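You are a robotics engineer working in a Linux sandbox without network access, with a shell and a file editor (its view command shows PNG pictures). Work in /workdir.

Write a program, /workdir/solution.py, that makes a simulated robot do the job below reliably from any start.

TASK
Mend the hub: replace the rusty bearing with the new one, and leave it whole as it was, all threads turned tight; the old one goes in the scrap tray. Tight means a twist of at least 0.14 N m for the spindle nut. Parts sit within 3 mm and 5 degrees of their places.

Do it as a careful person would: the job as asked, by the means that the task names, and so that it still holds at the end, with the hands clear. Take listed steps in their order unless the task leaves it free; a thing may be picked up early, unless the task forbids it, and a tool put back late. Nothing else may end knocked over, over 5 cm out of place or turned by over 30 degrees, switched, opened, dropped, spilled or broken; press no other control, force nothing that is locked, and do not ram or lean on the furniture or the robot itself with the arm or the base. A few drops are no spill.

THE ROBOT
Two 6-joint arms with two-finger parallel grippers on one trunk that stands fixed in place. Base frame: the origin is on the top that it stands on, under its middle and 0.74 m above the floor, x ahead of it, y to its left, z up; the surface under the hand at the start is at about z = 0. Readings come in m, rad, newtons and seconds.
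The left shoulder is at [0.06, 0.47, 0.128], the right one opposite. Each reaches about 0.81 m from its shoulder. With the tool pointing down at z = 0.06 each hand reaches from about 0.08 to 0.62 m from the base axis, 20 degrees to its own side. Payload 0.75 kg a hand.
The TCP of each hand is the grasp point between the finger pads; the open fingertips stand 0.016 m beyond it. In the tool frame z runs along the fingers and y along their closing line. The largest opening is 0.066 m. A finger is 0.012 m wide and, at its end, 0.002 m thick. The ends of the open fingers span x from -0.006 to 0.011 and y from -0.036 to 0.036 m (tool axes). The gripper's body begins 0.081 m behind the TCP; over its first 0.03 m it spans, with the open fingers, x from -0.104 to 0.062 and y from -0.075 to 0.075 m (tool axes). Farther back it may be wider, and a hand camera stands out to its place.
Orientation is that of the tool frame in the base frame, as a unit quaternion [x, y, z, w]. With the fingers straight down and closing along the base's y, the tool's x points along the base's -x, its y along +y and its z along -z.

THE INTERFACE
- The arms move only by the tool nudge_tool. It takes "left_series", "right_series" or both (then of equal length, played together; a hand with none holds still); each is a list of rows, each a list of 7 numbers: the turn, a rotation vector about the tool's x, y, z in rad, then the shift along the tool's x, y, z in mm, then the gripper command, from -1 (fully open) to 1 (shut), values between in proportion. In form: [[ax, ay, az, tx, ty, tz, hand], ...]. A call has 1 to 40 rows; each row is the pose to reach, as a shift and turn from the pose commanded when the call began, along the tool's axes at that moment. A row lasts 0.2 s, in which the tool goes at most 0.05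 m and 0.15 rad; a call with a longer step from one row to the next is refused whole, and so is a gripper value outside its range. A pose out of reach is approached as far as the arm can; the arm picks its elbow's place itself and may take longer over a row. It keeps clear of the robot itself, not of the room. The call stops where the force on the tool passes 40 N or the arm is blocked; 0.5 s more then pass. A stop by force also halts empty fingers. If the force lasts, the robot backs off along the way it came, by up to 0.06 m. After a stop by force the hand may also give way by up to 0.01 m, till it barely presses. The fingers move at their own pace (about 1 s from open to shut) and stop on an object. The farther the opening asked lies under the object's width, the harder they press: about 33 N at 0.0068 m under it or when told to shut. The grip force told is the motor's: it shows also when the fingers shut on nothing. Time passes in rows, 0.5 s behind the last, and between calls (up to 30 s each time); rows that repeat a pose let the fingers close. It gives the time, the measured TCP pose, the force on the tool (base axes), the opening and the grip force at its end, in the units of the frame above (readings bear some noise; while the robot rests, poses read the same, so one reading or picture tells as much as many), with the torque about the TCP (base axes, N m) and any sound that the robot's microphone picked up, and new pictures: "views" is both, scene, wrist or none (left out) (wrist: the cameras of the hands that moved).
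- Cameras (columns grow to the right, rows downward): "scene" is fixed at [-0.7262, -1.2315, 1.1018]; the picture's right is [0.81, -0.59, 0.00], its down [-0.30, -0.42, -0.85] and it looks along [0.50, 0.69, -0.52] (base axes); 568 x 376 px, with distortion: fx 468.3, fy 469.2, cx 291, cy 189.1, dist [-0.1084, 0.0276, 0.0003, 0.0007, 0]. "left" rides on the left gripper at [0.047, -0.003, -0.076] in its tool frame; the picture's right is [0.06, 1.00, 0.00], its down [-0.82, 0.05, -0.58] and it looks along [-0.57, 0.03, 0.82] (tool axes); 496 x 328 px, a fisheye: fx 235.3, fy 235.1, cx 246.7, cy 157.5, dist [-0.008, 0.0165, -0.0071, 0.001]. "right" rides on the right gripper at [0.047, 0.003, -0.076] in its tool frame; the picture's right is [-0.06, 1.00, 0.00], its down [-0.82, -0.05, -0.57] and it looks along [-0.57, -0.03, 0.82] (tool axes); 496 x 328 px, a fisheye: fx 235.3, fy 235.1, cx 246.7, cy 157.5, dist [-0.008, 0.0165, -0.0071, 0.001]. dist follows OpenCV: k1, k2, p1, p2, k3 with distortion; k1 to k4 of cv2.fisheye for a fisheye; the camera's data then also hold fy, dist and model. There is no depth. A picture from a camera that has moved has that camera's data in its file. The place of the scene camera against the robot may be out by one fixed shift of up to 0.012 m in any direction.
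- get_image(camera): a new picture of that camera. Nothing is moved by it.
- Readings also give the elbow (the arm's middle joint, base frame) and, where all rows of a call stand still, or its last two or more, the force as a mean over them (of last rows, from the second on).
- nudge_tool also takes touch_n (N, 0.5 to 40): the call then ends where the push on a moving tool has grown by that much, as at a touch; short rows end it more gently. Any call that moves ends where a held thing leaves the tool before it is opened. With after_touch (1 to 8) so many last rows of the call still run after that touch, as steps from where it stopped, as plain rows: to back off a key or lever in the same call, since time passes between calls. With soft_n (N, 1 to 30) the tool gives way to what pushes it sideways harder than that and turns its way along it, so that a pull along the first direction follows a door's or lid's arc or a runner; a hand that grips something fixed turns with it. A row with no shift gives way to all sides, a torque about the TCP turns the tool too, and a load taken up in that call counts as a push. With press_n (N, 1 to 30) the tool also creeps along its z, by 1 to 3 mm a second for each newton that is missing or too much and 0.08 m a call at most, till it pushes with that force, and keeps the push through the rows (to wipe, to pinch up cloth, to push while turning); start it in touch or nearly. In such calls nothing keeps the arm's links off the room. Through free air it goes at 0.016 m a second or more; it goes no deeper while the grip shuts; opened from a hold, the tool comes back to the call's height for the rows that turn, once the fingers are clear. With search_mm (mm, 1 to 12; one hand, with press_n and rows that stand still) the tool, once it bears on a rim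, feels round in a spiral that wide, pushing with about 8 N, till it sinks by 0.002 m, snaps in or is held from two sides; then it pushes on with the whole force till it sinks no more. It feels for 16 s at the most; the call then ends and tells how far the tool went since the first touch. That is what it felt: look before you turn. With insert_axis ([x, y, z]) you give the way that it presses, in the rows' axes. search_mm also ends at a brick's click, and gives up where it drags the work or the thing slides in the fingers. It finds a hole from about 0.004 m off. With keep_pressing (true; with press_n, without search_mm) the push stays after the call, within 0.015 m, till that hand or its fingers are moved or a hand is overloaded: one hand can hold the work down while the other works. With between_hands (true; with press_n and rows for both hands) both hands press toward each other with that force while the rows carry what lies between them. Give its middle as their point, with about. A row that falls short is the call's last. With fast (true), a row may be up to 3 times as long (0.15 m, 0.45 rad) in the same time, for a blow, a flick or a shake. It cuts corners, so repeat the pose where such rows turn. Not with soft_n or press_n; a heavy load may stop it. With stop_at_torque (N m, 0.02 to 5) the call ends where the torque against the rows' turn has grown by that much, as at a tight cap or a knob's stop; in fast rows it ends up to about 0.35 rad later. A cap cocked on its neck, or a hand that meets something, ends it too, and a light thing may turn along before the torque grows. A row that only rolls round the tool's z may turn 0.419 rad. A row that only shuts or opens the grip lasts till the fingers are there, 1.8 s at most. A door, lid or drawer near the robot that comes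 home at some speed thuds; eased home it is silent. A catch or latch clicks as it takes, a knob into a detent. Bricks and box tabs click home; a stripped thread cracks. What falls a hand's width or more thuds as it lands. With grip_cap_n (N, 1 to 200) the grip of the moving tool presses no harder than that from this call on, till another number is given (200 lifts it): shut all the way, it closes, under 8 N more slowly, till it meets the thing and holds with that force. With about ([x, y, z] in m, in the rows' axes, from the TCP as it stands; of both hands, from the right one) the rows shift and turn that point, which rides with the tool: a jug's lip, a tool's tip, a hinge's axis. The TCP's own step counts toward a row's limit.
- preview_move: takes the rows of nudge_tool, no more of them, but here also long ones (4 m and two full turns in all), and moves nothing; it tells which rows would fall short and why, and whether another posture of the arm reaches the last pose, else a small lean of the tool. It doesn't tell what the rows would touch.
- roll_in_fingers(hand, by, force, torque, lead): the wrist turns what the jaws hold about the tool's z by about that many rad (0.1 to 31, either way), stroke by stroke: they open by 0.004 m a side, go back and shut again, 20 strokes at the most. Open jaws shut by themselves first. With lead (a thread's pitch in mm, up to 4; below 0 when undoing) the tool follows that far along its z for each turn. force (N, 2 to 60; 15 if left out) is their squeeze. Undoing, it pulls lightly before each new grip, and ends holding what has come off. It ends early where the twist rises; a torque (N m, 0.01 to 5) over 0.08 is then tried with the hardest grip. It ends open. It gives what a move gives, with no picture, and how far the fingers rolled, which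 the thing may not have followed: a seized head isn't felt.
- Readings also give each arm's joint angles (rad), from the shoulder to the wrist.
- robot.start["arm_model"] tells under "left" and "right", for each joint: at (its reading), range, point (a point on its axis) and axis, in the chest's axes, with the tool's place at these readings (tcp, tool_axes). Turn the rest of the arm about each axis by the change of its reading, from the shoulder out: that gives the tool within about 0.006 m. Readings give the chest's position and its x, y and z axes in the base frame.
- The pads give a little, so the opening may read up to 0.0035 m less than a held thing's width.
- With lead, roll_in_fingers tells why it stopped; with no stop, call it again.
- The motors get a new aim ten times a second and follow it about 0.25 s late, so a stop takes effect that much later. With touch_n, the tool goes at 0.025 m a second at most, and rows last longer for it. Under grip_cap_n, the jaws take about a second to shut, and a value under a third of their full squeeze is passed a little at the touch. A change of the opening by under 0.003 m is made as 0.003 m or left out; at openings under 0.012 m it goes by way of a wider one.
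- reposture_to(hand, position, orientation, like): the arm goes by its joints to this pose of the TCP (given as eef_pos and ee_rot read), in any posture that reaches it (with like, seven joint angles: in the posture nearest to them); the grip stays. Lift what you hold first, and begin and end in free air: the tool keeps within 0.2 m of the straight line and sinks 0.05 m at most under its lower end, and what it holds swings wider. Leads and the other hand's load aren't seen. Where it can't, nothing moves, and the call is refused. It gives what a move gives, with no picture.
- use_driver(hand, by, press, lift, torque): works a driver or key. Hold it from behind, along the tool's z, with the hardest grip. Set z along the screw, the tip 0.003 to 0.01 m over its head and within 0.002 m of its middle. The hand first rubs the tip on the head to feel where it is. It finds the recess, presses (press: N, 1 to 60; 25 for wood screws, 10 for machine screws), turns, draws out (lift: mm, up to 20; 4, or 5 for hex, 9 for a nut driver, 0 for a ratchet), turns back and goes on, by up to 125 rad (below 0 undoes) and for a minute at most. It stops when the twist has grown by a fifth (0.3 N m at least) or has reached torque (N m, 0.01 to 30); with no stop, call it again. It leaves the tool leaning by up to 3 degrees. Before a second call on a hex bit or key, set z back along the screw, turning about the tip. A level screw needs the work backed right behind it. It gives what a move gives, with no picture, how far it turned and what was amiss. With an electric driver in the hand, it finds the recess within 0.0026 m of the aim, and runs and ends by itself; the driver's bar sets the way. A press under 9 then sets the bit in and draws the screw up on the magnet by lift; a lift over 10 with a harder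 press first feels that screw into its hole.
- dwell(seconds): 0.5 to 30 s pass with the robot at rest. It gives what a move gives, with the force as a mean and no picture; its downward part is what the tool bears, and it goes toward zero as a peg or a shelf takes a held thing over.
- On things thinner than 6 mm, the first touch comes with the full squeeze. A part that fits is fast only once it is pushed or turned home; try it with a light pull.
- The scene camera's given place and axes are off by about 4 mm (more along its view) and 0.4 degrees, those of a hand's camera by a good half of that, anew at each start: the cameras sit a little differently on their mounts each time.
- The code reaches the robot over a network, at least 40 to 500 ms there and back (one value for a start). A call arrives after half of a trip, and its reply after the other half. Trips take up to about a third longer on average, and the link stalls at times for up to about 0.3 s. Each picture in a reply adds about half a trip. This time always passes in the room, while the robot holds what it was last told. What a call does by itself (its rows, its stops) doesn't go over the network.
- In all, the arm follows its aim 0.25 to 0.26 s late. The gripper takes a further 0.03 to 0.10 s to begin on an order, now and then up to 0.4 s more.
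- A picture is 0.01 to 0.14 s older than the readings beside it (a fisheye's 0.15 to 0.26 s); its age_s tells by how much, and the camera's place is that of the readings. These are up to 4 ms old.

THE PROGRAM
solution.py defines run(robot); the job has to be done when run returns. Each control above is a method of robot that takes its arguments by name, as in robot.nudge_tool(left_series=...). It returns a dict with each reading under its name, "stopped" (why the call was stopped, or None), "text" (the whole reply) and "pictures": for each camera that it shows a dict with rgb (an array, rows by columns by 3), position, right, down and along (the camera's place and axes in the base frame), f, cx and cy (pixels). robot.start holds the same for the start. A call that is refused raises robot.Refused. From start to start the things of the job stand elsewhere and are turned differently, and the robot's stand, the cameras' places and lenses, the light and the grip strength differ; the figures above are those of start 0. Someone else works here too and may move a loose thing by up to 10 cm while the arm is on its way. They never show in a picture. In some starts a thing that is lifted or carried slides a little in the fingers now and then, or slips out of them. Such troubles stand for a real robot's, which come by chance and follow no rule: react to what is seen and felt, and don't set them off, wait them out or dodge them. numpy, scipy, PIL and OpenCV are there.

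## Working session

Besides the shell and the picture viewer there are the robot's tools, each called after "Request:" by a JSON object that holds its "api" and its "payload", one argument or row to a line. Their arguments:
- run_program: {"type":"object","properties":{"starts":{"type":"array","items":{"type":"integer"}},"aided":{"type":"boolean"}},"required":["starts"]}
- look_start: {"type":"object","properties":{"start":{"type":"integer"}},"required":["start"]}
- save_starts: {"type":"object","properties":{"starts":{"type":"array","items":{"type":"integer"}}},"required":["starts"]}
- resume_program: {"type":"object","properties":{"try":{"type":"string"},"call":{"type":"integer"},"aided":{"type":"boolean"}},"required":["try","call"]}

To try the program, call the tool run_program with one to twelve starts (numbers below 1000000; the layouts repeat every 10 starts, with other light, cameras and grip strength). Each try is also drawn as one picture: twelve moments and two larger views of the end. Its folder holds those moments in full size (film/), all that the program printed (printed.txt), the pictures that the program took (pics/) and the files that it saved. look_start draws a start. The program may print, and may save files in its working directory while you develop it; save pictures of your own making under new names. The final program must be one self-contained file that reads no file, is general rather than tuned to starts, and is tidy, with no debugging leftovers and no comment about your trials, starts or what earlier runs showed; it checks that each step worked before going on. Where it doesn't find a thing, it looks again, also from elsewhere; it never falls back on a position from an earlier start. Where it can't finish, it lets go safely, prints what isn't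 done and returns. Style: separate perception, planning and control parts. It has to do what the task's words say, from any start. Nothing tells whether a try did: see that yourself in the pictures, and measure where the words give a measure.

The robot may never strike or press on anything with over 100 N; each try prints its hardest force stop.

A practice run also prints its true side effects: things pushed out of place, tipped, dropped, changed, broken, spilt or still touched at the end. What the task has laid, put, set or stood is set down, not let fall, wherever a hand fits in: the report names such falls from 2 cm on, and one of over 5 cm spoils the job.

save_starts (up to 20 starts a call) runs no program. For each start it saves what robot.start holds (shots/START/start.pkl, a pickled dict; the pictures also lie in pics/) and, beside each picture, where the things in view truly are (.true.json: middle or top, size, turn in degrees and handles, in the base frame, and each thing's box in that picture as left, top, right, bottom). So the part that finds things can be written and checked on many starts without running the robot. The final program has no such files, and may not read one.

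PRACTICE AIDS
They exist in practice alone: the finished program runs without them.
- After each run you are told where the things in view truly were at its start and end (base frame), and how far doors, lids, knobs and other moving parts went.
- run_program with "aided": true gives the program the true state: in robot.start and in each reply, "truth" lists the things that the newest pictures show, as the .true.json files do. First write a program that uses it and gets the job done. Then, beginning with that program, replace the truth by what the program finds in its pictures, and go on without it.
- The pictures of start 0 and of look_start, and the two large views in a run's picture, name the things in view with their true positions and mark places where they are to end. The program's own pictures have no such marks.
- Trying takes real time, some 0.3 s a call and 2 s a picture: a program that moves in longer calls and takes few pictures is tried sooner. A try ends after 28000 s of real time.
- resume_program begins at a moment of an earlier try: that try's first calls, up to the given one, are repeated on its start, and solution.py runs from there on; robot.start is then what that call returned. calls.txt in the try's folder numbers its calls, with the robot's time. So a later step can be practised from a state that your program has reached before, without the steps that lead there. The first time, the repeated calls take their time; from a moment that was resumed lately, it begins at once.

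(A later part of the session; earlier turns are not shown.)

```bash
cd /workdir; cat src/41_fit.py src/42_hub.py src/43_scout.py
```

```text
TIGHT = 0.42
THREAD_TOP = 0.119
PITCH = 0.0015
NUT_OPENING = 0.045


def grip_nut(hand, foot, yaw):
    foot = hand.bench.axis + np.clip(foot, NUT.seat, THREAD_TOP) * UP
    hand.settle(Pose(foot + (NUT.grip + FINGER_REACH) * UP, hand_axes(yaw)), 0.0016)
    hand.grip(NUT, Pose(foot, turn((yaw + np.pi / 2) * UP)))


def go_back(hand, angle):
    """Open on the nut and turn back for the next stroke."""
    hand.load = None
    hand.jaws(NUT_OPENING)
    hand.roll(angle)


def unscrew(hand):
    """Undo the nut by half turns, till it follows a light pull."""
    shape = with_tubes(NUT.shape, [*SPINDLE_TUBES, (0.0226, 0.026, 0.072, 0.112)], NUT.seat)
    hand.set_jaws(FULL_OPENING)
    hand.travel(hand.over_spindle(0.145), 0.002)
    nut = fit(hand.look(), shape, hand.bench.places[NUT], 0.004, 0.008)
    if nut.score < SEEN:
        raise Trouble("the nut is not to be seen")
    foot = NUT.seat if nut.place[2] < NUT.seat + 0.003 else nut.place[2]
    yaw = squared(NUT, steadied(nut), hand.chain.facing(nut.place) - np.pi / 2)
    hand.set_jaws(NUT_OPENING)
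    hand.move(Pose(hand.pose.place, hand_axes(yaw)))
    for _ in range(24):
        grip_nut(hand, foot, yaw)
        hand.roll(np.pi)
        foot += PITCH / 2
        if foot > THREAD_TOP - 0.0025 and hand.comes_free():
            return
        go_back(hand, -np.pi)
    raise Trouble("the nut does not come off")


def tighten(hand):
    """Turn on in small steps; True once the twist is well above what counts as tight."""
    start = hand.pose.place
    for step in range(30):
        hand.roll(-0.015)
        if apart(hand.pose.place, start) > 0.003 or step > 8 and hand.torque[2] < 0.17:
            return False
        if hand.torque[2] > TIGHT:
            return True
    return False


def screw_on(hand):
    """Run the nut down by half turns till the twist rises, then tighten it from a fresh grip."""
    first = hand.chain.facing(hand.bench.axis) + np.pi / 2
    hand.bring_over(SPINDLE_TOP + 0.006, first)
    hand.slide_down(THREAD_TOP)
    for stroke in range(1, 22):
        running = hand.roll(-np.pi, 0.4 if stroke < 9 else 0.05, stop_at_torque=0.17) and hand.torque[2] < 0.2
        yaw = hand.chain.unwound(hand.pose)
        back = first - yaw - wrap(first - yaw, np.pi / 3)
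        go_back(hand, back)
        grip_nut(hand, THREAD_TOP - stroke * PITCH / 2, yaw + back)
        if not running and tighten(hand):
            hand.let_go()
            return
        if stroke < 4:
            hand.lead(hand.aim.shifted(-0.002 * UP), 0.002)
    raise Trouble("the nut does not get tight")


def press_on(hand):
    """Set the cap on the hub and press till it snaps in."""
    hand.bring_over(SPINDLE_TOP + 0.006)
    hand.lower(hand.aim.place[2] - (hand.load_height() - CAP.seat) - 0.01, 0.003)
    for _ in range(18):
        if "snap" in hand.heard or not hand.lead(hand.aim.shifted(-0.002 * UP), 0.002):
            break
    if "snap" not in hand.heard:
        raise Trouble("the cap does not snap in")
    hand.let_go()


def slide_on(hand):
    """Put a ring over the spindle and lower it to its seat."""
    part = hand.load.part
    hand.bring_over(SPINDLE_TOP + 0.007)
    if part is FRESH:
        hand.settle(hand.load.hand_over(hand.bench.axis + 0.068 * UP, hand_yaw(hand.aim.axes)), 0.0006, 0.008)
    hand.slide_down(part.seat + 0.014 * (part is OUTER))
    hand.let_go(0.005 if part in (WASHER, OUTER) else 0.016)


class HubCarrier:
    """Both hands on opposite studs of the hub, which is too heavy for one."""

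    def __init__(self, hands, bench):
        self.hands, self.bench = hands, bench
        self.homes = self.grips = None

    def places(self):
        return np.array([hand.pose.place for hand in self.hands])

    def foot(self):
        return (self.places() - self.grips).mean(axis=0)

    def holding(self):
        return [hand for hand in self.hands if hand.jaw > 0.9 and abs(hand.opening - HUB.width) < 0.004]

    def check_hold(self):
        if self.holding() != self.hands:
            raise Trouble("a stud of the hub is not in the fingers")

    def grip(self):
        """Take the studs. Where the hands were with the hub on the spindle is kept for putting it back."""
        hub, angle = self.bench.places[HUB], self.bench.hub_plan.angle
        seen = dict.fromkeys(self.hands, hub)
        stand_by(*self.hands)
        for above, radius, spin in ((0.075, 0.02, np.pi / 4), (0.03, 0.005, 0.12)):
            for hand in self.hands:
                hand.set_jaws(FULL_OPENING if above > 0.05 else STUD_OPENING)
                hand.settle(stud_grasp(hand, seen[hand], angle).shifted(above * UP), 0.002)
                pose = fit_hub(hand.look(), seen[hand], radius, 0.003 + 0.4 * radius, spin=spin)
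                if pose.score < SEEN:
                    raise Trouble("the hub is not where it was")
                seen[hand] = hand.levelled(pose)
        goals = [stud_grasp(hand, seen[hand], angle) for hand in self.hands]
        for hand, goal in zip(self.hands, goals):
            hand.settle(goal, 0.001, 0.01)
        for hand in self.hands:
            hand.jaws(0.0)
            hand.anchor()
        goals = np.array([goal.place for goal in goals])
        if self.bench.threaded(HUB):
            self.homes = goals - at_height(self.bench.axis, hub.place[2])
        self.grips = self.homes + self.places() - goals
        self.check_hold()

    def move(self, places, rounds=1):
        """Bring both hands to their places, without pulling the hub between them."""
        for _ in range(rounds + 2):
            gaps = places - self.places()
            line = unit(at_height(self.places()[0] - self.places()[1], 0.0))
            gaps -= np.outer([1, -1], line) * ((gaps[0] - gaps[1]) @ line) / 2
            rounds -= lead_together({hand: hand.aim.shifted(gap) for hand, gap in zip(self.hands, gaps)}, 0.008)
            self.check_hold()
            if not rounds:
                return
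        raise Trouble("the hands were stopped with the hub")

    def carry(self, foot, rounds=1):
        self.move(self.grips + foot, rounds)

    def way_to(self, spot):
        """The hub's foot from high over the spindle to low over a spot on the bench."""
        axis, away = self.bench.axis, at_height(spot, 0.0) - self.bench.axis
        return [axis + HUB_HIGH * UP, axis + min(0.09, norm(away)) * unit(away) + HUB_HIGH * UP,
                axis + away + HUB_LOW * UP]

    def put_down(self, depth):
        """Lower the hub till it is borne."""
        borne = lower_together(self.hands, depth, 0.004)
        lead_together({hand: hand.aim.shifted(-0.004 * UP) for hand in self.hands}, 0.004)
        self.check_hold()
        return borne

    def release(self, hands):
        ease_together(hands)
        for hand in hands:
            hand.jaws(STUD_OPENING)
        for hand in hands:
            hand.move(hand.pose.shifted(0.06 * UP), 0.01)

    def to_bench(self):
        """Carry the hub from wherever it is held to its waiting place."""
        bench, start = self.bench, self.foot()
        out = apart(start, bench.axis)
        rises = [start + rise * UP for rise in (0.01, 0.025, 0.05, 0.075) if out < 0.02 and start[2] + rise < HUB_HIGH]
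        for foot in rises + [foot for foot in self.way_to(bench.hub_plan.spot) if apart(foot, bench.axis) > out - 0.02]:
            self.carry(foot)
        self.carry(bench.hub_plan.spot + 0.025 * UP, 2)
        if not self.put_down(0.06) or self.foot()[2] > 0.012:
            raise Trouble("the hub does not come to stand")
        bench.places[HUB] = Pose(at_height(self.foot(), 0.0), bench.places[HUB].axes)
        if bench.threaded(OUTER):
            del bench.places[OUTER]
        self.release(self.hands)

    def to_spindle(self):
        """Carry the hub from the bench over the spindle, and let it down to its seat."""
        bench, start = self.bench, self.places()
        for rise in (0.012, 0.035):
            self.move(start + rise * UP)
        for foot in self.way_to(bench.places[HUB].place)[::-1]:
            self.carry(foot)
        self.carry(bench.axis + (SPINDLE_TOP + 0.006) * UP, 3)
        for height in (0.112, 0.08):
            self.carry(bench.axis + height * UP, 2)
        for k in range(5):
            self.put_down(self.foot()[2] - HUB.seat + 0.03)
            if self.foot()[2] < HUB.seat + 0.005:
                bench.places[HUB] = Pose(bench.seat(HUB).place, bench.places[HUB].axes)
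                self.release(self.hands)
                return
            self.carry(at_height(bench.axis + 0.003 * heading(k * np.pi / 2), self.foot()[2] + 0.008), 2)
        raise Trouble("the hub does not go down")

    def let_down(self):
        """Lower the hub with whichever hands still have it, till it lies flat, and let go."""
        holding = self.holding()
        if not holding:
            return
        for hand in self.hands:
            if hand not in holding:
                hand.clear()
        for hand in holding:
            hand.anchor()
        for _ in range(2):
            lower_together(holding, holding[0].pose.place[2] - 0.03, 0.004)
        self.release(holding)


SURE = 0.48


class Scout:
    """Moves the hands' cameras about to learn where things are."""

    def __init__(self, hands, bench):
        self.hands, self.bench = hands, bench

    def nearest(self, place):
        return min(self.hands, key=lambda hand: apart(hand.chain.shoulder, place))

    def hand_for(self, place):
        """The hand that does the fine work on the spindle, if it reaches a place; else the other."""
        near = self.nearest(self.bench.axis)
        return near if apart(near.chain.shoulder, place) < 0.535 else self.nearest(place)

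    def find_hub(self):
        lead_together({hand: Pose(at_height(hand.pose.place, max(hand.pose.place[2], 0.32)), hand.pose.axes)
                       for hand in self.hands}, 0.03)
        stand_by(*self.hands)
        for x, y in ((0.15, 0.06), (0.25, 0.1), (0.15, 0.22)):
            for hand in self.hands:
                hand.move(leaning(hand, [x, hand.outward * y, 0.32]))
                hub = find_capped_hub(hand.look())
                if hub.score > SEEN:
                    self.bench.places[HUB] = hand.levelled(hub)
                stand_by(hand)
                if hub.score > SEEN:
                    return
        raise Trouble("the hub is not to be seen")

    def calibrate_on_hub(self, hand, goal):
        """Learn a hand's errors at a pose over the capped hub; the first look of all fixes the spindle's axis."""
        bench = self.bench
        for radius, lean in ((0.025, 0.06), (0.006, 0.03)):
            hand.settle(goal, 0.002)
            guess = Pose(at_height(bench.places[HUB].place, HUB.seat))
            hub = fit_hub(hand.look(), guess, radius, 0.6 * radius, lean, capped=True)
            if hub.score < SEEN:
                raise Trouble(f"the {hand.side} camera does not make out the hub")
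            if bench.axis is None:
                bench.axis = at_height(hand.levelled(hub).place, 0.0)
            bench.places[HUB] = Pose(bench.seat(HUB).place, turn(hub.yaw * UP))
            hand.calibrate(hub, bench.seat(HUB).place)

    def calibrate_on_fixture(self, hand):
        hand.set_jaws(FULL_OPENING)
        for radius, lean in ((0.015, 0.05), (0.004, 0.02)):
            hand.travel(hand.over_spindle(SPINDLE_TOP + 0.02))
            fixture = fit_fixture(hand.look(), Pose(self.bench.axis), radius, radius, lean)
            if fixture.score < SEEN:
                raise Trouble(f"the {hand.side} camera does not make out the spindle")
            hand.calibrate(fixture, self.bench.axis)

    def survey(self):
        """Four views of the whole bench from above."""
        axis, views = self.bench.axis, []
        stand_by(*self.hands)
        for hand in self.hands:
            hand.move(leaning(hand, [axis[0], axis[1] / 2 + hand.outward * 0.11, 0.32]))
            views.append(hand.look())
            stand_by(hand)
            views.append(hand.look())
        return views

    def map_bench(self):
        """Find the bare wood, the tray and the new bearing."""
        bench, views = self.bench, self.survey()
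        tray = find_tray(views)
        if tray.score < 0.6 and bench.tray is None:
            raise Trouble("the scrap tray is not to be seen")
        bench.free, bench.tray = free_wood(views, bench.axis), tray if tray.score >= 0.6 else bench.tray
        fresh = best_of(self.spotted(views, FRESH))
        if fresh.score > SEEN:
            bench.places[FRESH] = fresh
        else:
            self.locate(FRESH)
        for part in filter(bench.on_bench, bench.places):
            bench.free |= cells_round(bench.places[part].place, part.radius + 0.015) & ~tray_cells(bench.tray)

    def spotted(self, views, part):
        """The places on the bench where some view shows what may be a part, the likeliest first."""
        bench = self.bench
        allowed = (distance_to(bench.free) < 0.03) | tray_cells(bench.tray) | cells_round(bench.axis, ROUND_FIXTURE)
        allowed &= ~cells_round(bench.axis, HUB.radius if bench.threaded(HUB) else 0.03)
        for other in filter(bench.on_bench, bench.places):
            allowed &= ~cells_round(other.middle(bench.places[other]), other.radius) | (other is part)
        found = []
        for pose in sorted((pose for view in views for pose in find_loose(view, part, allowed)), key=lambda p: -p.score):
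            if all(apart(pose.place, other.place) > 0.03 for other in found):
                found.append(steadied(pose).shifted(-part.span(pose)[0] * UP))
        return found

    def examine(self, part, guesses, radius, depth):
        """Look closely from two sides; the best of the guesses that is not some other part."""
        bench, top = self.bench, max(part.span(guess)[1] for guess in guesses)
        place = np.mean([part.middle(guess) for guess in guesses], axis=0)
        hand, planner, views = self.hand_for(place), bench.planner(), []
        for tips in top + np.arange(0.03, 0.13, 0.03):
            goal = planner.roomiest(hand, place, lambda yaw: grasp_over(at_height(place, 0.0), tips, yaw), 0.11)
            if planner.hand_room(goal, 0.11)[0] > 0.01:
                break
        hand.set_jaws(FULL_OPENING)
        for aside in (-0.018, 0.018):
            hand.travel(goal.shifted(aside * goal.axes[:, 1]), 0.01)
            views.append(hand.look())
        others = [other.middle(pose) for other, pose in bench.places.items() if other.shape is part.shape]
        pose = fit_twice(views, part, guesses, radius, depth)
        return pose if all(norm(part.middle(pose) - other) > 0.012 for other in others) else best_of([])

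    def whereabouts(self, part, last):
        """Where a lost part may be, as guesses with their doubt: on the spindle, the bench or the hub's flange."""
        def resting(place):
            return [pose for tilt in part.rests for pose in part.poses(place, tilt)], 0.022, 0.012

        bench = self.bench
        if last is not None:
            yield resting(at_height(part.middle(last), 0.0))
        heights = np.arange(part.seat, SPINDLE_TOP + 0.006, 0.01)
        tilts = [0.0] if part is HUB else np.arange(0.0, 0.9, 0.2)
        yield [pose for z in heights for tilt in tilts for pose in part.poses(bench.axis + z * UP, tilt)], 0.01, 0.005
        for pose in self.spotted(self.survey(), part)[:4]:
            yield resting(at_height(part.middle(pose), 0.0))
        for angle in np.arange(np.pi / 4, 2 * np.pi, np.pi / 2) if HUB in bench.places else []:
            yield resting(bench.places[HUB].apply(0.046 * heading(angle) + FLANGE_TOP * UP))

    def locate(self, part):
        """Find a part that is not where it was thought to be."""
        bench, found = self.bench, []
        last = bench.places[part] if bench.on_bench(part) else None
        bench.places.pop(part, None)
        for guesses, radius, depth in self.whereabouts(part, last):
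            found.append(self.examine(part, guesses, radius, depth))
            if found[-1].score > SURE:
                break
        if best_of(found).score < SEEN:
            raise Trouble(f"the {part.name} is not to be seen")
        bench.places[part] = steadied(best_of(found))
        if bench.seated(part):
            bench.places[part].place = bench.seat(part).place

    def confirm(self, hand, part):
        """Make sure that a part sits in its place on the spindle."""
        bench = self.bench
        hand.set_jaws(FULL_OPENING)
        hand.travel(hand.over_spindle(max(SPINDLE_TOP, part.seat + part.height) + 0.02), 0.003)
        bench.places[part] = fit(hand.look(), with_tubes(part.shape, SPINDLE_TUBES, part.seat), bench.seat(part),
                                 0.003, 0.006, 0.03)
        if bench.places[part].score < SEEN or not bench.seated(part):
            self.locate(part)
        if not bench.seated(part):
            raise Trouble(f"the {part.name} is not in its place")
        bench.places[part] = bench.seat(part)

    def see_tray(self, hand):
        """Look at the tray from above, and note if it has been moved; gives the view."""
        bench = self.bench
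        hand.travel(grasp_over(bench.tray.place, 0.17, hand.chain.facing(bench.tray.place)), 0.01)
        view = hand.look()
        tray = find_tray([view])
        if 0.7 < tray.score < 1.4 and apart(tray.place, bench.tray.place) > 0.025:
            bench.tray = tray
        return view
```

```bash
cd /workdir; cat src/50_job.py; ls dev; cat dev/build.py dev/trace*.py 2>/dev/null; cat dev/vlib.py dev/exp.py dev/sub.py
```

```text
# --------------------------------------------------------------------- job

TRIES = 6


class Job:
    """Strip the hub, change the bearing, and build it up again. Each step can be taken again after a mishap."""

    def __init__(self, robot):
        self.bench = Bench()
        self.hands = [Hand(robot, side, self.bench) for side in ("left", "right")]
        self.hands[0].partner, self.hands[1].partner = self.hands[::-1]
        self.scout = Scout(self.hands, self.bench)
        self.carrier = HubCarrier(self.hands, self.bench)

    @property
    def near(self):
        return self.scout.nearest(self.bench.axis)

    def steps(self):
        """What is to be done, in order: in words, as a call, and the part that it handles."""
        def each(words, step, *parts):
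            return [(words.format(part.name), partial(step, part), part) for part in parts]

        room = [("look over the bench", self.scout.map_bench, None), ("make room for the hub", self.make_room, FRESH)]
        return [("find the hub", self.take_stock, None), *room, ("sight the spindle", self.sight_hub, None),
                *each("take off the {}", self.stow, CAP, NUT, WASHER), *room,
                ("lift off the hub", self.remove_hub, HUB), ("sight the bare spindle", self.sight_fixture, None),
                *each("take off the {}", self.stow, SPACER), ("scrap the rusty bearing", self.scrap, RUSTY),
                *each("fit the {}", self.mount, FRESH, SPACER), ("put back the hub", self.refit_hub, HUB),
                *each("fit the {}", self.mount, OUTER, WASHER, NUT, CAP)]

    def attempt(self, step, part):
        for count in range(TRIES):
            try:
                if count:
                    self.recover(part)
                return step()
            except Trouble as trouble:
                print(f"Mishap: {trouble}.")
        raise Trouble("no more tries")

    def recover(self, part):
        """Free the hands, and find out what has become of the part."""
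        if not self.free_hands() and part:
            self.scout.locate(part)
        if part is HUB and self.bench.seated(HUB) and not self.bench.on_bench(OUTER):
            with suppress(Trouble):
                self.scout.locate(OUTER)
                if OUTER.middle(self.bench.places[OUTER])[2] > HUB.seat + HUB.height:
                    self.attempt(partial(self.stow, OUTER), OUTER)

    def free_hands(self):
        """Put down what is held; True if it was parked."""
        if self.carrier.holding() == self.hands:
            self.carrier.to_bench()
            return True
        self.carrier.let_down()
        return any([hand.clear() for hand in self.hands])

    def stop(self):
        """Put down whatever is held, if need be just where it is, and take the hands away."""
        for action in (self.free_hands, self.carrier.let_down, *(hand.give_up for hand in self.hands)):
            with suppress(Trouble):
                action()
        stand_by(*self.hands)

    def take_stock(self):
        self.scout.find_hub()
        for hand in self.hands:
            above = at_height(self.bench.places[HUB].place, 0.2) + [0, hand.outward * 0.04, 0]
            self.scout.calibrate_on_hub(hand, leaning(hand, above))
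            stand_by(hand)
        for part in (RUSTY, SPACER, OUTER, WASHER, NUT, CAP):
            self.bench.places[part] = self.bench.seat(part)

    def make_room(self):
        """Choose the hub's waiting place; move the new bearing if a much better one is under it."""
        bench = self.bench
        stack = [part for part in bench.places if not bench.on_bench(part)]
        bench.hub_plan, cleared = (bench.planner(without).hub_parking(self.hands, bench.places[HUB])
                                   for without in (stack, [*stack, FRESH]))
        if cleared.cost < bench.hub_plan.cost - 0.25:
            bench.hub_plan = cleared
            hand = self.scout.nearest(bench.places[FRESH].place)
            hand.take(FRESH)
            hand.park()

    def sight_hub(self):
        self.near.travel(self.near.over_spindle(0.165), 0.003)
        self.scout.calibrate_on_hub(self.near, self.near.over_spindle(0.165))

    def sight_fixture(self):
        for hand in (self.near.partner, self.near):
            self.scout.calibrate_on_fixture(hand)

    def stow(self, part):
        if not self.bench.on_bench(part):
            hand = self.scout.hand_for(self.bench.places[part].place)
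            hand.take(part)
            hand.park()

    def fetch(self, part):
        """Get a part upright into the hand that is to fit it, if need be by way of the bench."""
        for _ in range(4):
            place = self.bench.places[part].place
            hand = self.scout.nearest(place) if part is FRESH else self.scout.hand_for(place)
            hand.take(part)
            fitter = hand if part is FRESH else self.near
            if hand is fitter and abs(hand.load.lean) < ASKEW:
                return hand
            hand.park(*{fitter} - {hand})
        raise Trouble(f"the {part.name} does not come to stand upright")

    def scrap(self):
        bench = self.bench
        hand = self.scout.nearest(bench.tray.place)
        if not bench.in_tray(RUSTY):
            if not bench.threaded(RUSTY) and self.scout.nearest(bench.places[RUSTY].place) is not hand:
                hand.partner.take(RUSTY)
                hand.partner.park(hand)
            hand.take(RUSTY)
            self.scout.see_tray(hand)
            hand.set_down(bench.tray.place + TRAY_FLOOR * UP)
        hand.set_jaws(FULL_OPENING)
        bench.places[RUSTY] = fit_part(self.scout.see_tray(hand), RUSTY, bench.places[RUSTY], 0.015, 0.012)
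        if bench.places[RUSTY].score < SEEN or not bench.in_tray(RUSTY):
            raise Trouble("the rusty bearing is not in the tray")

    def mount(self, part):
        """Fit a small part, unless it is a ring that already lies in its seat, and check it."""
        hand = self.near
        if part in (NUT, CAP) or not self.bench.seated(part):
            hand = self.fetch(part)
            {NUT: screw_on, CAP: press_on}.get(part, slide_on)(hand)
        self.scout.confirm(hand, part)

    def remove_hub(self):
        if not self.bench.on_bench(HUB):
            self.carrier.grip()
            self.carrier.to_bench()
        stand_by(*self.hands)

    def refit_hub(self):
        if not self.bench.seated(HUB):
            self.carrier.grip()
            self.carrier.to_spindle()
        self.bench.places.setdefault(OUTER, self.bench.seat(OUTER))
        stand_by(*self.hands)


def run(robot):
    job = Job(robot)
    steps = job.steps()
    for index, (_, step, part) in enumerate(steps):
        try:
            job.attempt(step, part)
        except Trouble:
            print("Not done:", "; ".join(words for words, _, _ in steps[index:]))
            break
    job.stop()
base.py
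build.py
camlib.py
e1.py
e10.py
e11.py
e12.py
e13.py
e14.py
e15.py
e16.py
e17.py
e18.py
e19.py
e2.py
e20.py
e21.py
e22.py
e3.py
e4.py
e5.py
e6.py
e7.py
e8.py
e9.py
exp.py
kin.py
last.sh
mk.sh
model.py
mont.py
roll.py
s1.py
s2.py
s3.py
s4.py
sub.py
trace.py
two.py
vlib.py
"""build.py [final | dev [LAST] | resume RUN STEP [LAST]]"""
import sys,glob,base64,zlib,re
src=''.join(open(f).read() for f in sorted(glob.glob('/workdir/src/*.py'))); a=sys.argv[1:]
if a[0]!='final':
    resume=None; last=int(a[1]) if a[0]=='dev' and len(a)>1 else int(a[3]) if len(a)>3 else 99
    if a[0]=='resume':
        resume=base64.b64encode(zlib.compress(open(f'/workdir/runs/{a[1]}/state_{int(a[2]):02d}.pkl','rb').read())).decode()
        print([l for l in open(f'/workdir/runs/{a[1]}/trace.txt') if l.startswith(f'=== step {a[2]} ')])
    src+=open('/workdir/dev/trace.py').read()+f'\nRESUME={resume!r}\nLAST={last}\n'
open('/workdir/solution.py','w').write(src); compile(src,'s','exec'); print('built',len(src.split('\n')),'lines')
import dis,builtins,types
g={'__name__':'x'}; plain=''.join(open(f).read() for f in sorted(glob.glob('/workdir/src/*.py'))); code=compile(plain,'s','exec'); exec(code,g)
def walk(c):
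    yield c
    for k in c.co_consts:
        if isinstance(k,types.CodeType): yield from walk(k)
used={i.argval for c in walk(code) for i in dis.get_instructions(c) if i.opname in('LOAD_GLOBAL','LOAD_NAME')}
attrs={i.argval for c in walk(code) for i in dis.get_instructions(c) if i.opname in('LOAD_ATTR','LOAD_METHOD')}
glob_={i.argval for c in walk(code) for i in dis.get_instructions(c) if i.opname=='LOAD_GLOBAL'}
print('undefined',[n for n in glob_ if n not in g and not hasattr(builtins,n)],'unused',[n for n in g if n not in used and not n.startswith('__') and n!='run'],
  [f'{k}.{n}' for k,c in g.items() if isinstance(c,type) and c.__module__=='x' for n in vars(c) if not n.startswith('__') and n not in attrs],
  'long',[i+1 for i,l in enumerate(plain.split('\n')) if len(l)>120])


# ===== development tracing (not part of the final program) =====
import pickle, io, base64, zlib, traceback, functools, json
np.set_printoptions(precision=4, suppress=True, linewidth=220)
class D:
    calls=0; truth={}; job=None; last=None; log=[]; depth=0; pic=None; wrench=[]
def mm(v): return np.round(np.asarray(v)*1000,1)
LOG=open('trace.txt','w',buffering=1)
def say(*a): print('%4d'%D.calls,' '*D.depth,*a,file=LOG)
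def both(*a): print(*a); print(*a,file=LOG)
D.known={}
def watch():
    for n,t in D.truth.items():
        o=D.known.get(n)
        if o is None or norm(np.subtract(t['centre'],o['centre']))>0.0015 or abs(t['tilt']-o['tilt'])>2 or ('hub' in n or 'tray' in n) and abs(wrap(t['yaw']-o['yaw'],360))>1.5:
            if o is not None: say('W',n,t['centre'],'tilt',t['tilt'],'yaw',t['yaw'],'was',o['centre'],o['yaw'])
            D.known[n]=t
class Spy:
    def __init__(s,robot): s.robot=robot; s.start=robot.start; s.Refused=robot.Refused
    def __getattr__(s,name):
        f=getattr(s.robot,name)
        def call(**kw):
            r=f(**kw); D.calls+=1
            if r.get('truth') and r.get('pictures'): D.truth={t['name']:t for t in r['truth'] if 'centre' in t}; watch()
            if r.get('pictures'): D.pic=D.calls
            ex=[l for l in r['text'].split('\n') if not l.startswith(('left','right','chest','time')) and 'stops so' not in l and not l.startswith('stopped') and l.strip()]
            if name!='get_image' and (ex or r['stopped']): say('!!',r['stopped'],*[e[:260] for e in ex])
            return r
        return call
class _P(pickle.Pickler):
    def persistent_id(s,o):
        if isinstance(o,Spy): return 'robot'
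        if isinstance(o,type) and globals().get(o.__name__) is o and o.__module__==Pose.__module__: return o.__name__
        if isinstance(o,Part): return [k for k,v in globals().items() if v is o][0]
class _U(pickle.Unpickler):
    def persistent_load(s,k): return D.spy if k=='robot' else globals()[k]
NAMES={'cap':'red grease cap','nut':'spindle nut','washer':'spindle washer','outer bearing':'small outer bearing','hub':'four-stud hub','spacer':'bearing spacer','rusty bearing':'rusty bearing','new bearing':'new bearing'}
def brief(x):
    if isinstance(x,Pose): return 'P(%s tilt %.1f yaw %.0f s%.2f)'%(mm(x.place),np.degrees(min(x.tilt,np.pi-x.tilt)),np.degrees(x.yaw),x.score)
    if isinstance(x,Part): return x.name
    if isinstance(x,Arm): return x.side
    if isinstance(x,np.ndarray): return str(mm(x).tolist()) if x.size<8 else 'arr'
    if isinstance(x,(float,np.floating)): return '%.4g'%x
    if isinstance(x,(tuple,list)): return '('+' '.join(brief(v) for v in x[:4])+')'
    if isinstance(x,dict): return '{'+' '.join(brief(k)+':'+brief(v) for k,v in x.items())+'}'
    if isinstance(x,(View,Shape)): return ''
    return str(x)
def state(a): return '%s %s off%s F%s Tz%.2f w%.4f'%(a.side[0],mm(a.pose.place),mm(a.pose.place-a.aim.place),a.force.round(0),a.torque[2],a.opening)
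def near_truth(p):
    out=[]
    for n,t in D.truth.items():
        foot=np.array(t['centre'])-[0,0,t['size'][2]/2]
        if norm(foot-p.place)<0.022 and 'tray' not in n: out.append('%s d%s t%s y%s'%(n[-12:],mm(p.place-foot),t['tilt'],t['yaw']))
    return ' | '.join(out)
def traced(owner,name,kind):
    f=owner[name] if isinstance(owner,dict) else getattr(owner,name)
    @functools.wraps(f)
    def g(*a,**k):
        if kind=='job': say('>',name,*[brief(x) for x in a[1:]]); D.depth+=1
        if kind=='fit': D.fitting=getattr(D,'fitting',0)+1
        c0=D.calls
        try: r=f(*a,**k)
        finally:
            if kind=='job': D.depth-=1
            if kind=='fit': D.fitting-=1
        if kind=='job' and r is not None: say('<',name,brief(r))
        if kind=='arm': say('.',name,'n%d'%(D.calls-c0),brief(r) if r is not None else '',state(a[0]))
        if kind=='both': say('.',name,'n%d'%(D.calls-c0),brief(r) if r is not None else '',*[state(x) for x in D.job.hands])
        if kind=='step' and (len(a[0])>1 or max(norm(x.aim.place-x.pose.place) for x in a[0])<0.06) and a[1]<0.0045: say('  ..',*[state(x) for x in a[0]])
        if kind=='fit' and not D.fitting:
            p=best_of(r) if isinstance(r,list) else r
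            if isinstance(p,Pose):
                say('~',name,'pic',D.pic,brief(p),near_truth(p))
                if isinstance(a[0],View): D.log.append(dict(pic=D.pic,name=name,camera=vars(a[0].camera),pose=vars(p),args=[(vars(x) if isinstance(x,(Pose,Shape)) else x.name if isinstance(x,Part) else x) for x in a[1:] if not isinstance(x,np.ndarray)],usable=np.packbits(a[0].usable>0)))
        return r
    if isinstance(owner,dict): owner[name]=g
    else: setattr(owner,name,g)
QUIET={'over_spindle','check_hold','load_height','holds','between_pads','steps','travel','carry','move','grip','places','foot','holding','way_to','nearest','hand_for','attempt'}
for _c in (Hand,HubCarrier,Scout,Job):
    for _n,_f in list(vars(_c).items()):
        if callable(_f) and not _n.startswith('_') and _n not in QUIET and _n!='whereabouts': traced(_c,_n,'job')
traced(HubCarrier,'move','both'); traced(HubCarrier,'grip','job'); traced(Planner,'grasp','job')
for _n in('unscrew','tighten','screw_on','press_on','slide_on'): traced(globals(),_n,'job')
_print=print
def print(*a,**k):
    if 'file' not in k and str(a[0]).startswith(('Mishap','Not done')): _print('%4d'%D.calls,*a,file=LOG); _print(D.calls,*a)
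    else: _print(*a,**k)
for _n in('settle','lower','jaws','roll','ease'): traced(Arm,_n,'arm')
for _n in('fit','fit_hub','fit_fixture','find_capped_hub','find_loose','find_tray','fit_twice'): traced(globals(),_n,'fit')
traced(globals(),'lead_together','step')
def go(job,first):
    try:
        for i,(words,step,part) in enumerate(job.steps()):
            if i<first: continue
            if i>LAST: break
            with open('state_%02d.pkl'%i,'wb') as f: _P(f).dump((i,D.calls,job))
            print('=== step',i,'after call',D.calls,words,file=LOG)
            job.attempt(step,part)
        else: job.stop()
        both('=== finished',D.calls)
    except Trouble as t:
        both('=== TROUBLE',i,D.calls,t); job.stop()
    except Exception: both('=== CRASH',traceback.format_exc())
    finally: pickle.dump(D.log,open('fits.pkl','wb'))
def run(robot):
    D.spy=Spy(robot); first=0
    if RESUME:
        first,D.calls,job=_U(io.BytesIO(zlib.decompress(base64.b64decode(RESUME)))).load()
    else: job=Job(D.spy)
    D.job=job; go(job,first)
import sys,json,glob,pickle,os
for f in sorted(glob.glob('/workdir/src/[012]*.py')): exec(open(f).read())
np.set_printoptions(precision=4, suppress=True, linewidth=200)
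def loadpic(f):
    d=json.load(open(f[:-4]+'.json')); d['rgb']=cv2.imread(f)[:,:,::-1].copy(); return d
def draw(pic,view,items,S=3,gamma=0.7,box=None,txt=''):
    im=(255*(pic['rgb'][:,:,::-1]/255.)**gamma).astype(np.uint8).copy()
    im[view.usable<0.5]=im[view.usable<0.5]*0.7+np.array([50,0,0])
    im=cv2.resize(im,None,fx=S,fy=S,interpolation=cv2.INTER_CUBIC); allp=[]
    for shape,pose in items:
        _,px,n=outline_in(view,shape,pose); off,w=nearest_edges(view,px,n,2.); allp.append(px)
        for u,o,ww in zip(px,off,w):
            if np.abs(u).max()<3000: cv2.circle(im,tuple(int(round((v+.5)*S-.5)) for v in u),1,(0,255,0) if ww>0.3 and abs(o)<0.9 else (0,0,255),-1 if S>2 else 0)
    if box is not None:
        c=(np.vstack(allp).min(0)+np.vstack(allp).max(0))/2; h,w_=pic['rgb'].shape[:2]
        x=int(np.clip(c[0]-box/2,0,w_-box)); y=int(np.clip(c[1]-box/2,0,h-box)); im=im[int(y*S):int(y*S)+int(box*S),int(x*S):int(x*S)+int(box*S)].copy()
    cv2.putText(im,txt,(3,14),0,0.45,(0,255,255),1)
    return im
def sheet(ims,cols,out='/workdir/tmp/m.png'):
    h=max(i.shape[0] for i in ims); w=max(i.shape[1] for i in ims)
    ims=[cv2.copyMakeBorder(i,0,h-i.shape[0],0,w-i.shape[1],0) for i in ims]
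    while len(ims)%cols: ims.append(ims[0]*0)
    cv2.imwrite(out,np.vstack([np.hstack(ims[i:i+cols]) for i in range(0,len(ims),cols)]))
def shapefit(make,theta,obs,spread,iters=6,fixed=(),sig=0.003):
    """obs: list of [view,pose]; fits shared shape parameters and the poses."""
    from scipy.optimize import least_squares
    names=[k for k in theta if k not in fixed]; th0=dict(theta); priors=[p for v,p in obs]
    for it in range(iters):
        sh=make(**theta); data=[]
        for v,p in obs:
            seen=sh.visible((v.camera.place-p.place)@p.axes); _,px,n=outline_in(v,sh,p); off,w=nearest_edges(v,px,n,3. if it<2 else 2. if it<4 else 1.5)
            data.append((seen,px+off[:,None]*n,n,np.sqrt(w)))
        def res(x):
            s=make(**{**theta,**{k:theta[k]+x[i]*1e-3 for i,k in enumerate(names)}}); out=[[(theta[k]+x[i]*1e-3-th0[k])/sig for i,k in enumerate(names)]]
            for j,((v,p),(seen,tg,n,w)) in enumerate(zip(obs,data)):
                d=x[len(names)+6*j:][:6]*[1e-3,1e-3,1e-3,1e-2,1e-2,1e-2]; q=Pose(p.place+d[:3],turn(d[3:])@p.axes)
                out+=[w*((v.project(q.apply(s.points[seen]))-tg)*n).sum(1), np.r_[q.place-priors[j].place,turn_vector(q.axes@priors[j].axes.T)]/spread*0.5]
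            return np.concatenate(out)
        x=least_squares(res,np.zeros(len(names)+6*len(obs)),loss='soft_l1',f_scale=0.5,max_nfev=8,diff_step=None).x
        theta={**theta,**{k:theta[k]+x[i]*1e-3 for i,k in enumerate(names)}}
        for j,o in enumerate(obs):
            d=x[len(names)+6*j:][:6]*[1e-3,1e-3,1e-3,1e-2,1e-2,1e-2]; o[1]=Pose(o[1].place+d[:3],turn(d[3:])@o[1].axes)
    print({k:round(v,4) for k,v in theta.items()})
    return theta
_M={}
def toolpose(r,side): return Pose(np.array(r[side+'_eef_pos']),Rotation.from_quat(r[side+'_ee_rot']).as_matrix())
def mount0(side,start=0):
    if (side,start) not in _M:
        S=pickle.load(open(f'/workdir/shots/{start}/start.pkl','rb')); t=toolpose(S,side); c=View(S['pictures'][side]).camera
        nom=Pose(t.axes.T@(c.place-t.place),t.axes.T@c.axes); _M[side,start]=(nom,calibrate_mount(S['pictures'][side],nom,0.066))
    return _M[side,start]
def oldlog(run):
    """views of the first dev harness (start 0)"""
    out=[]
    for tag,r in pickle.load(open(f'/workdir/runs/{run}/log.pkl','rb')):
        for side,pic in r['pictures'].items():
            if side=='scene' : continue
            nom,m=mount0(side); c=View(pic).camera; Rt=c.axes@nom.axes.T; t=Pose(c.place-Rt@nom.place,Rt)
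            v=View(pic,Pose(t.apply(m.place),t.axes@m.axes)); w=r.get(side+'_gripper_width',0.066)
            for o in finger_outlines(w): v.hide(t.apply(o))
            v.tool=t; v.pic=pic; v.side=side; v.truth={x['name']:x for x in r.get('truth') or [] if 'centre' in x}; out.append(v)
            if len(r['pictures'])>1: break
    return out
def survey_views(run):
    out=[]
    for o in pickle.load(open(f'/workdir/runs/{run}/views.pkl','rb')):
        t=Pose(**o['pose']); v=View(o['pic'],t.carry(Pose(**o['mount'])))
        for ol in finger_outlines(o['w']): v.hide(t.apply(ol))
        v.tool=t; v.pic=o['pic']; v.side=o['side']; v.tag=o['tag']; v.truth={x['name']:x for x in o['truth'] or [] if 'centre' in x}; out.append(v)
    return out
def logged(run):
    """fits.pkl entries with their views (picture files are numbered call + pictures so far)"""
    files=sorted((f for f in glob.glob(run+'/pics/*.png') if not os.path.basename(f).startswith('000')),key=lambda f:int(os.path.basename(f).split('_')[0]))
    nums=[int(os.path.basename(f).split('_')[0]) for f in files]
    calls=[int(l.split()[0]) for l in open(run+'/calls.txt') if 'get_image' in l][-len(files):]
    at=dict(zip(calls,files))
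    for e in pickle.load(open(run+'/fits.pkl','rb')):
        if e['pic'] not in at: continue
        pic=loadpic(at[e['pic']]); v=View(pic,Pose(**e['camera'])); v.usable=np.unpackbits(e['usable'])[:v.usable.size].reshape(v.usable.shape).astype(np.float32); v.pic=pic
        yield e,v
"""exp.py RUN STEP FILE : program = src + trace + FILE (defines exp(job)); job state from step STEP, arms re-read from robot.start"""
import sys,glob,base64,zlib
src=''.join(open(f).read() for f in sorted(glob.glob('/workdir/src/*.py'))); a=sys.argv[1:]
resume=base64.b64encode(zlib.compress(open(f'/workdir/runs/{a[0]}/state_{int(a[1]):02d}.pkl','rb').read())).decode()
src+=open('/workdir/dev/trace.py').read()+f'\nRESUME={resume!r}\nLAST=99\n'+open(a[2]).read()+'''
def truth(*words,cam='scene'):
    p=D.spy.get_image(camera=cam)
    for t in p.get('truth',[]):
        if 'centre' in t and any(w in t['name'] for w in words): both('   T',t['name'],t['centre'],'tilt',t['tilt'],'yaw',t['yaw'])
def run(robot):
    D.spy=Spy(robot)
    first,D.calls,job=_U(io.BytesIO(zlib.decompress(base64.b64decode(RESUME)))).load()
    D.job=job
    for a in job.hands:
        a.read(robot.start); a.anchor(); a.jaw=1.0 if robot.start[a.side+'_grasp_force']>10 else float(np.clip(1-2*a.opening/FULL_OPENING,-1,1))
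    try: exp(job)
    except Exception: both('=== CRASH',traceback.format_exc())
'''
open('/workdir/solution.py','w').write(src); compile(src,'s','exec')
def sub(f,*pairs):
    f='/workdir/'+f; s=open(f).read()
    for a,b in pairs:
        assert s.count(a)==1,(f,a,s.count(a)); s=s.replace(a,b)
    open(f,'w').write(s)
```

```bash
cd /workdir; cat tmp/v3.py; echo ------; cat tmp/v2.py; ls runs | tail -50 | tr '\n' ' '; nproc; free -g | head -2
```

```text
exec(open('dev/vlib.py').read())
import collections
old={}
for f in sorted(glob.glob('tmp/src_038/[01]*.py')): exec(open(f).read(),old)
parts={len(old[n].shape.points):globals()[n] for n in('CAP','NUT','SPACER','WASHER','FRESH')}
parts={(len(old[n].shape.points),round(float(old[n].shape.points[:,2].max()),4)):globals()[n] for n in('CAP','NUT','SPACER','WASHER','FRESH')}
R=collections.defaultdict(list)
for run in sorted(glob.glob('runs/039_start*')):
    for e,v in logged(run):
        if e['name']!='fit': continue
        sh=e['args'][0]; part=parts.get((len(sh['points']),round(float(sh['points'][:,2].max()),4)))
        if part is None or len(sh['tubes'])>len(old[[k for k in('CAP','NUT','SPACER','WASHER','FRESH') if globals()[k] is part][0]].shape.tubes): continue
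        g=Pose(**e['args'][1]); o=Pose(**e['pose'])
        p=fit(v,replace(part.shape,period=sh['period']),g,*e['args'][2:])
        R[part.name,'held' if e['args'][2]==0.004 else 'table'].append([o.score,p.score,*(1000*(p.place-o.place))])
for k,r in sorted(R.items()):
    r=np.array(r); print(k,len(r),'old',r[:,0].min().round(2),r[:,0].mean().round(2),'new',r[:,1].min().round(2),r[:,1].mean().round(2),'rms',np.sqrt((r[:,2:]**2).mean(0)).round(2),'max',np.abs(r[:,2:]).max(0).round(2))
------
exec(open('dev/vlib.py').read())
def views(run):
    out=[]
    for o in pickle.load(open(f'runs/{run}/views.pkl','rb')):
        v=View(o['pic'],Pose(**o['camera'])); h=Pose(**o['hand'])
        for ol in finger_outlines(o['opening']): v.hide(h.apply(ol))
        v.pic=o['pic']; v.tag=o['tag']; v.hand=h; v.truth={x['name']:x for x in o['truth'] if 'centre' in x} if isinstance(o['truth'],list) else o['truth']; out.append(v)
    return out
if __name__=='__main__':
    A=views('047_start20'); B=views('049_start22')
    ims=[]
    for v,n in ((A[5],'bearing spacer'),(A[9],'spindle nut'),(B[5],'spindle nut'),(B[0],'red grease cap'),(B[1],'red grease cap'),(B[2],'red grease cap'),(A[7],'red grease cap'),(A[11],'new bearing')):
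        c=v.project(np.array(v.truth[n]['centre'])); x,y=np.clip(c-40,0,[416,248]).astype(int)
        im=(255*(v.pic['rgb'][y:y+80,x:x+80,::-1]/255.)**.7).astype(np.uint8); ims.append(cv2.resize(im,None,fx=4,fy=4,interpolation=cv2.INTER_CUBIC))
    sheet(ims,4)
033_start0 033_start18 033_start3 033_start5 034_start0 034_start18 034_start3 034_start5 035_start3 035_start5 036_start0 036_start3 037_start0 038_start0 038_start1 038_start2 038_start3 038_start4 038_start5 038_start6 038_start7 038_start8 038_start9 039_start10 039_start11 039_start12 039_start13 039_start14 039_start15 039_start16 039_start17 039_start19 039_start20 039_start21 039_start22 040_start10 041_start19 042_start10 043_start19 044_start20 045_start19 046_start21 047_start20 048_start11 049_start22 050_start20 051_start10 051_start14 052_start10 052_start14 2
               total        used        free      shared  buff/cache   available
Mem:               3           0           3           0           0           3
```

```bash
cd /workdir; cut -c1-190 runs/052_start10/trace.txt | sed -n '/=== step 12/,$p' | head -120
```

```text
=== step 12 after call 293 scrap the rusty bearing
 293  > scrap
 293   > take rusty bearing
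 293    > reach_seat rusty bearing
 300     . settle n4  l [140.2  49.9  82.8] off[-0.2  0.1 -0.2] F[-0.  0.  4.] Tz-0.06 w0.0656
 303     . settle n3  l [140.   49.7  66.4] off[-0.6 -0.1  1.5] F[-0. -2.  5.] Tz-0.01 w0.0656
 303    < reach_seat P([140.1  52.1  45. ] tilt 0.0 yaw 0 s0.00)
 304    . jaws n1  l [140.9  49.4  66.2] off[ 0.3 -0.4  1.3] F[ 1. -3. 10.] Tz-0.01 w0.0429
 304    > draw_up
 305       .. l [140.8  49.3  73.7] off[-0.1 -0.1  3.5] F[ 0. -1. -3.] Tz0.05 w0.0376
 306     !! stopped in row 3 (left hand): the held thing left the tool; the commanded pose is now the measured one
 306       .. l [141.2  49.5  79. ] off[0. 0. 0.] F[-2.  7.  0.] Tz0.05 w0.0180
 306 Mishap: the rusty bearing does not come up.
 306  > recover rusty bearing
 306   > free_hands
 306    > let_down
 306    > clear
 307     . ease n1  l [141.2  49.5  79. ] off[0. 0. 0.] F[-1.  7.  1.] Tz0.08 w0.0180
 308     . jaws n1  l [141.1  49.   78.9] off[-0.1 -0.5 -0.1] F[ 0. -4.  2.] Tz-0.02 w0.0240
 309    < clear False
 309    > clear
 310     . ease n1  r [ 194.1 -333.2  322. ] off[-3.4 -1.3  0.7] F[-0.  2. -2.] Tz-0.12 w0.0660
 310    < clear False
 310   < free_hands False
 310   > locate rusty bearing
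 310    > examine rusty bearing (P([140.1  52.1  45. ] tilt 0.0 yaw 0 s0.00) P([138.5  52.1  49.3] tilt 11.5 yaw 0 s0.00) P([139.4  50.7  49.3] tilt 11.5 yaw 63 s0.00) P([141.   50.9  49.3] 
 314     . settle n1  l [131.7  36.7 212.6] off[-0.4  0.8 -0.7] F[-2. 13. -7.] Tz0.04 w0.0660
 315     W bearing spacer [0.261, 0.091, 0.014] tilt 0 yaw 151.0 was [0.139, 0.051, 0.149] -90.0
 316     . settle n1  l [151.   64.5 213.6] off[-1.3 -1.2  0.3] F[  2. -16.   6.] Tz0.01 w0.0660
 317     ~ fit_twice pic 317 P([139.4  52.   44.9] tilt 0.4 yaw 0 s0.41) usty bearing d[-0.6  2.  -0.1] t0 y-96.0
 317    < examine P([139.4  52.   44.9] tilt 0.4 yaw 0 s0.41)
 317    > survey
 326    < survey (   )
 326    > spotted (   ) rusty bearing
 326     ~ find_loose pic 326 P([ 96.1 309.8   0.4] tilt 0.0 yaw -0 s0.26) 
 326     ~ find_loose pic 326 P([ 95.2 298.2  -0.1] tilt 0.0 yaw 0 s0.23) 
 326     ~ find_loose pic 326 P([ 10.1 -12.   -0.1] tilt 0.0 yaw 0 s0.27) 
 326     ~ find_loose pic 326 P([334.4 -54.5  -0.1] tilt 0.0 yaw 0 s0.25) 
 326    < spotted (P([ 10.1 -12.    0. ] tilt 0.0 yaw 0 s0.27) P([ 96.1 309.8   0. ] tilt 0.0 yaw -0 s0.26) P([ -4.9 -40.4   0. ] tilt 0.0 yaw -0 s0.26) P([334.4 -54.5   0. ] tilt 0.0 yaw 0 
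 326    > examine rusty bearing (P([ 10.1 -12.    0. ] tilt 0.0 yaw 0 s0.00)) 0.022 0.012
 334     . settle n5  l [ 17.5 -24.3 166. ] off[ 6.7  5.8 14. ] F[ 1. 14. -4.] Tz0.07 w0.0660
 340 Mishap: the left hand does not get to its place.
 340  > recover rusty bearing
 340   > free_hands
 340    > let_down
 340    > clear
 341     . ease n1  l [ 19.8 -54.7 192.8] off[  2.8 -29.7  27. ] F[ 1. 23. -9.] Tz0.01 w0.0660
 341    < clear False
 341    > clear
 342     . ease n1  r [ 198.8 -327.   322.9] off[-1.1  0.4  0.7] F[-3. -3. -5.] Tz0.08 w0.0660
 342    < clear False
 342   < free_hands False
 342   > locate rusty bearing
 342    > examine rusty bearing (P([140.1  52.1  45. ] tilt 0.0 yaw 0 s0.00) P([138.5  52.1  49.3] tilt 11.5 yaw 0 s0.00) P([139.4  50.7  49.3] tilt 11.5 yaw 63 s0.00) P([141.   50.9  49.3] 
 346     . settle n1  l [132.3  37.5 213.5] off[0.2 1.6 0.2] F[-2.  9. -3.] Tz0.02 w0.0660
 348     . settle n1  l [152.   64.4 213.9] off[-0.3 -1.3  0.6] F[  3. -15.   5.] Tz0.01 w0.0660
 349     ~ fit_twice pic 349 P([139.4  52.2  45.3] tilt 0.3 yaw -0 s0.43) usty bearing d[-0.6  2.2  0.3] t0 y-96.0
 349    < examine P([139.4  52.2  45.3] tilt 0.3 yaw -0 s0.43)
 349    > survey
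 358    < survey (   )
 358    > spotted (   ) rusty bearing
 358     ~ find_loose pic 358 P([  1.6 -41.9   0.1] tilt 0.0 yaw 0 s0.29) 
 358     ~ find_loose pic 358 P([ 95.4 298.6  -0.1] tilt 0.0 yaw 0 s0.26) 
 358     ~ find_loose pic 358 P([ 10.7 -12.2  -0.2] tilt 0.0 yaw -0 s0.26) 
 358     ~ find_loose pic 358 P([-148.1 -380.2    0.7] tilt 0.0 yaw 0 s0.17) 
 358    < spotted (P([  1.6 -41.9   0. ] tilt 0.0 yaw 0 s0.29) P([ 96.4 309.5   0. ] tilt 0.0 yaw -0 s0.28) P([ 10.7 -12.2   0. ] tilt 0.0 yaw -0 s0.26) P([  10.1 -403.5    0. ] tilt 0.0 yaw
 358    > examine rusty bearing (P([  1.6 -41.9   0. ] tilt 0.0 yaw 0 s0.00)) 0.022 0.012
 366 Mishap: the left hand does not get to its place.
 366  > recover rusty bearing
 366   > free_hands
 366    > let_down
 366    > clear
 367     . ease n1  l [ 20.8 -18.6 149. ] off[ 14.9  13.9 -15.1] F[ -2. -21.   2.] Tz0.00 w0.0660
 368    < clear False
 368    > clear
 369     . ease n1  r [ 196.1 -327.8  322.6] off[-2.6  0.7  0.4] F[-2. -3. -6.] Tz0.14 w0.0660
 369    < clear False
 369   < free_hands False
 369   > locate rusty bearing
 369    > examine rusty bearing (P([140.1  52.1  45. ] tilt 0.0 yaw 0 s0.00) P([138.5  52.1  49.3] tilt 11.5 yaw 0 s0.00) P([139.4  50.7  49.3] tilt 11.5 yaw 63 s0.00) P([141.   50.9  49.3] 
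 373     . settle n1  l [132.4  36.6 212.3] off[ 0.3  0.7 -1. ] F[-2.  6. -2.] Tz-0.05 w0.0660
 375     . settle n1  l [152.   66.5 212.6] off[-0.3  0.8 -0.7] F[  4. -17.   5.] Tz0.00 w0.0660
 376     ~ fit_twice pic 376 P([139.6  52.1  44.9] tilt 0.5 yaw 0 s0.40) usty bearing d[-0.4  2.1 -0.1] t0 y-96.0
 376    < examine P([139.6  52.1  44.9] tilt 0.5 yaw 0 s0.40)
 376    > survey
 385    < survey (   )
 385    > spotted (   ) rusty bearing
 385     ~ find_loose pic 385 P([ 96.5 310.1   0.5] tilt 0.0 yaw -0 s0.27) 
 385     ~ find_loose pic 385 P([ 96.9 298.3  -0.4] tilt 0.0 yaw 0 s0.25) 
 385     ~ find_loose pic 385 P([  9.2 -13.1   0.1] tilt 0.0 yaw 0 s0.25) 
 385     ~ find_loose pic 385 P([-123.6 -260.4   -0.5] tilt 0.0 yaw 0 s0.19) 
 385    < spotted (P([ 96.5 310.1   0. ] tilt 0.0 yaw -0 s0.27) P([ -4.6 -39.5   0. ] tilt 0.0 yaw -0 s0.25) P([ 66.9 204.8   0. ] tilt 0.0 yaw -0 s0.23) P([389.3 226.8   0. ] tilt 0.0 yaw 0
 385    > examine rusty bearing (P([ 96.5 310.1   0. ] tilt 0.0 yaw 0 s0.00)) 0.022 0.012
 389     . settle n1  l [ 78.3 313.9 151.2] off[-0.3  0.8 -0.8] F[ 0. -9.  5.] Tz0.00 w0.0660
 391     . settle n1  l [111.  303.  152.4] off[-2.   0.5  0.4] F[-4.  8. -4.] Tz0.04 w0.0660
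 392     ~ fit_twice pic 392 P([ 97.7 298.1   0.2] tilt 0.4 yaw -0 s0.19) 
 392    < examine P([ 97.7 298.1   0.2] tilt 0.4 yaw -0 s0.19)
 392    > examine rusty bearing (P([ -4.6 -39.5   0. ] tilt 0.0 yaw 0 s0.00)) 0.022 0.012
 400 Mishap: the left hand does not get to its place.
 400  > recover rusty bearing
 400   > free_hands
 400    > let_down
 400    > clear
 401     . ease n1  l [119.   89.5 145.6] off[ 75.6  61.4 -13.7] F[  2. -15.   2.] Tz0.05 w0.0660
 402    < clear False
 402    > clear
 403     . ease n1  r [ 197.9 -331.8  319.7] off[-1.6 -1.5 -0.3] F[2. 0. 0.] Tz0.08 w0.0660
 403    < clear False
 403   < free_hands False
 403   > locate rusty bearing
 403    > examine rusty bearing (P([140.1  52.1  45. ] tilt 0.0 yaw 0 s0.00) P([138.5  52.1  49.3] tilt 11.5 yaw 0 s0.00) P([139.4  50.7  49.3] tilt 11.5 yaw 63 s0.00) P([141.   50.9  49.3] 
 407     . settle n1  l [132.3  36.5 213.3] off[ 0.2  0.6 -0. ] F[-3. 14. -6.] Tz-0.02 w0.0660
 409     . settle n1  l [150.7  63.5 212.6] off[-1.6 -2.2 -0.7] F[  3. -16.   4.] Tz0.03 w0.0660
 410     ~ fit_twice pic 410 P([139.2  51.8  44.9] tilt 0.2 yaw -0 s0.40) usty bearing d[-0.8  1.8 -0.1] t0 y-96.0
 410    < examine P([139.2  51.8  44.9] tilt 0.2 yaw -0 s0.40)
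 410    > survey
 419    < survey (   )
 419    > spotted (   ) rusty bearing
 419     ~ find_loose pic 419 P([ 96.4 310.5   0.2] tilt 0.0 yaw -0 s0.29) 
 419     ~ find_loose pic 419 P([ 95.1 299.1  -0.3] tilt 0.0 yaw 0 s0.26) 
```

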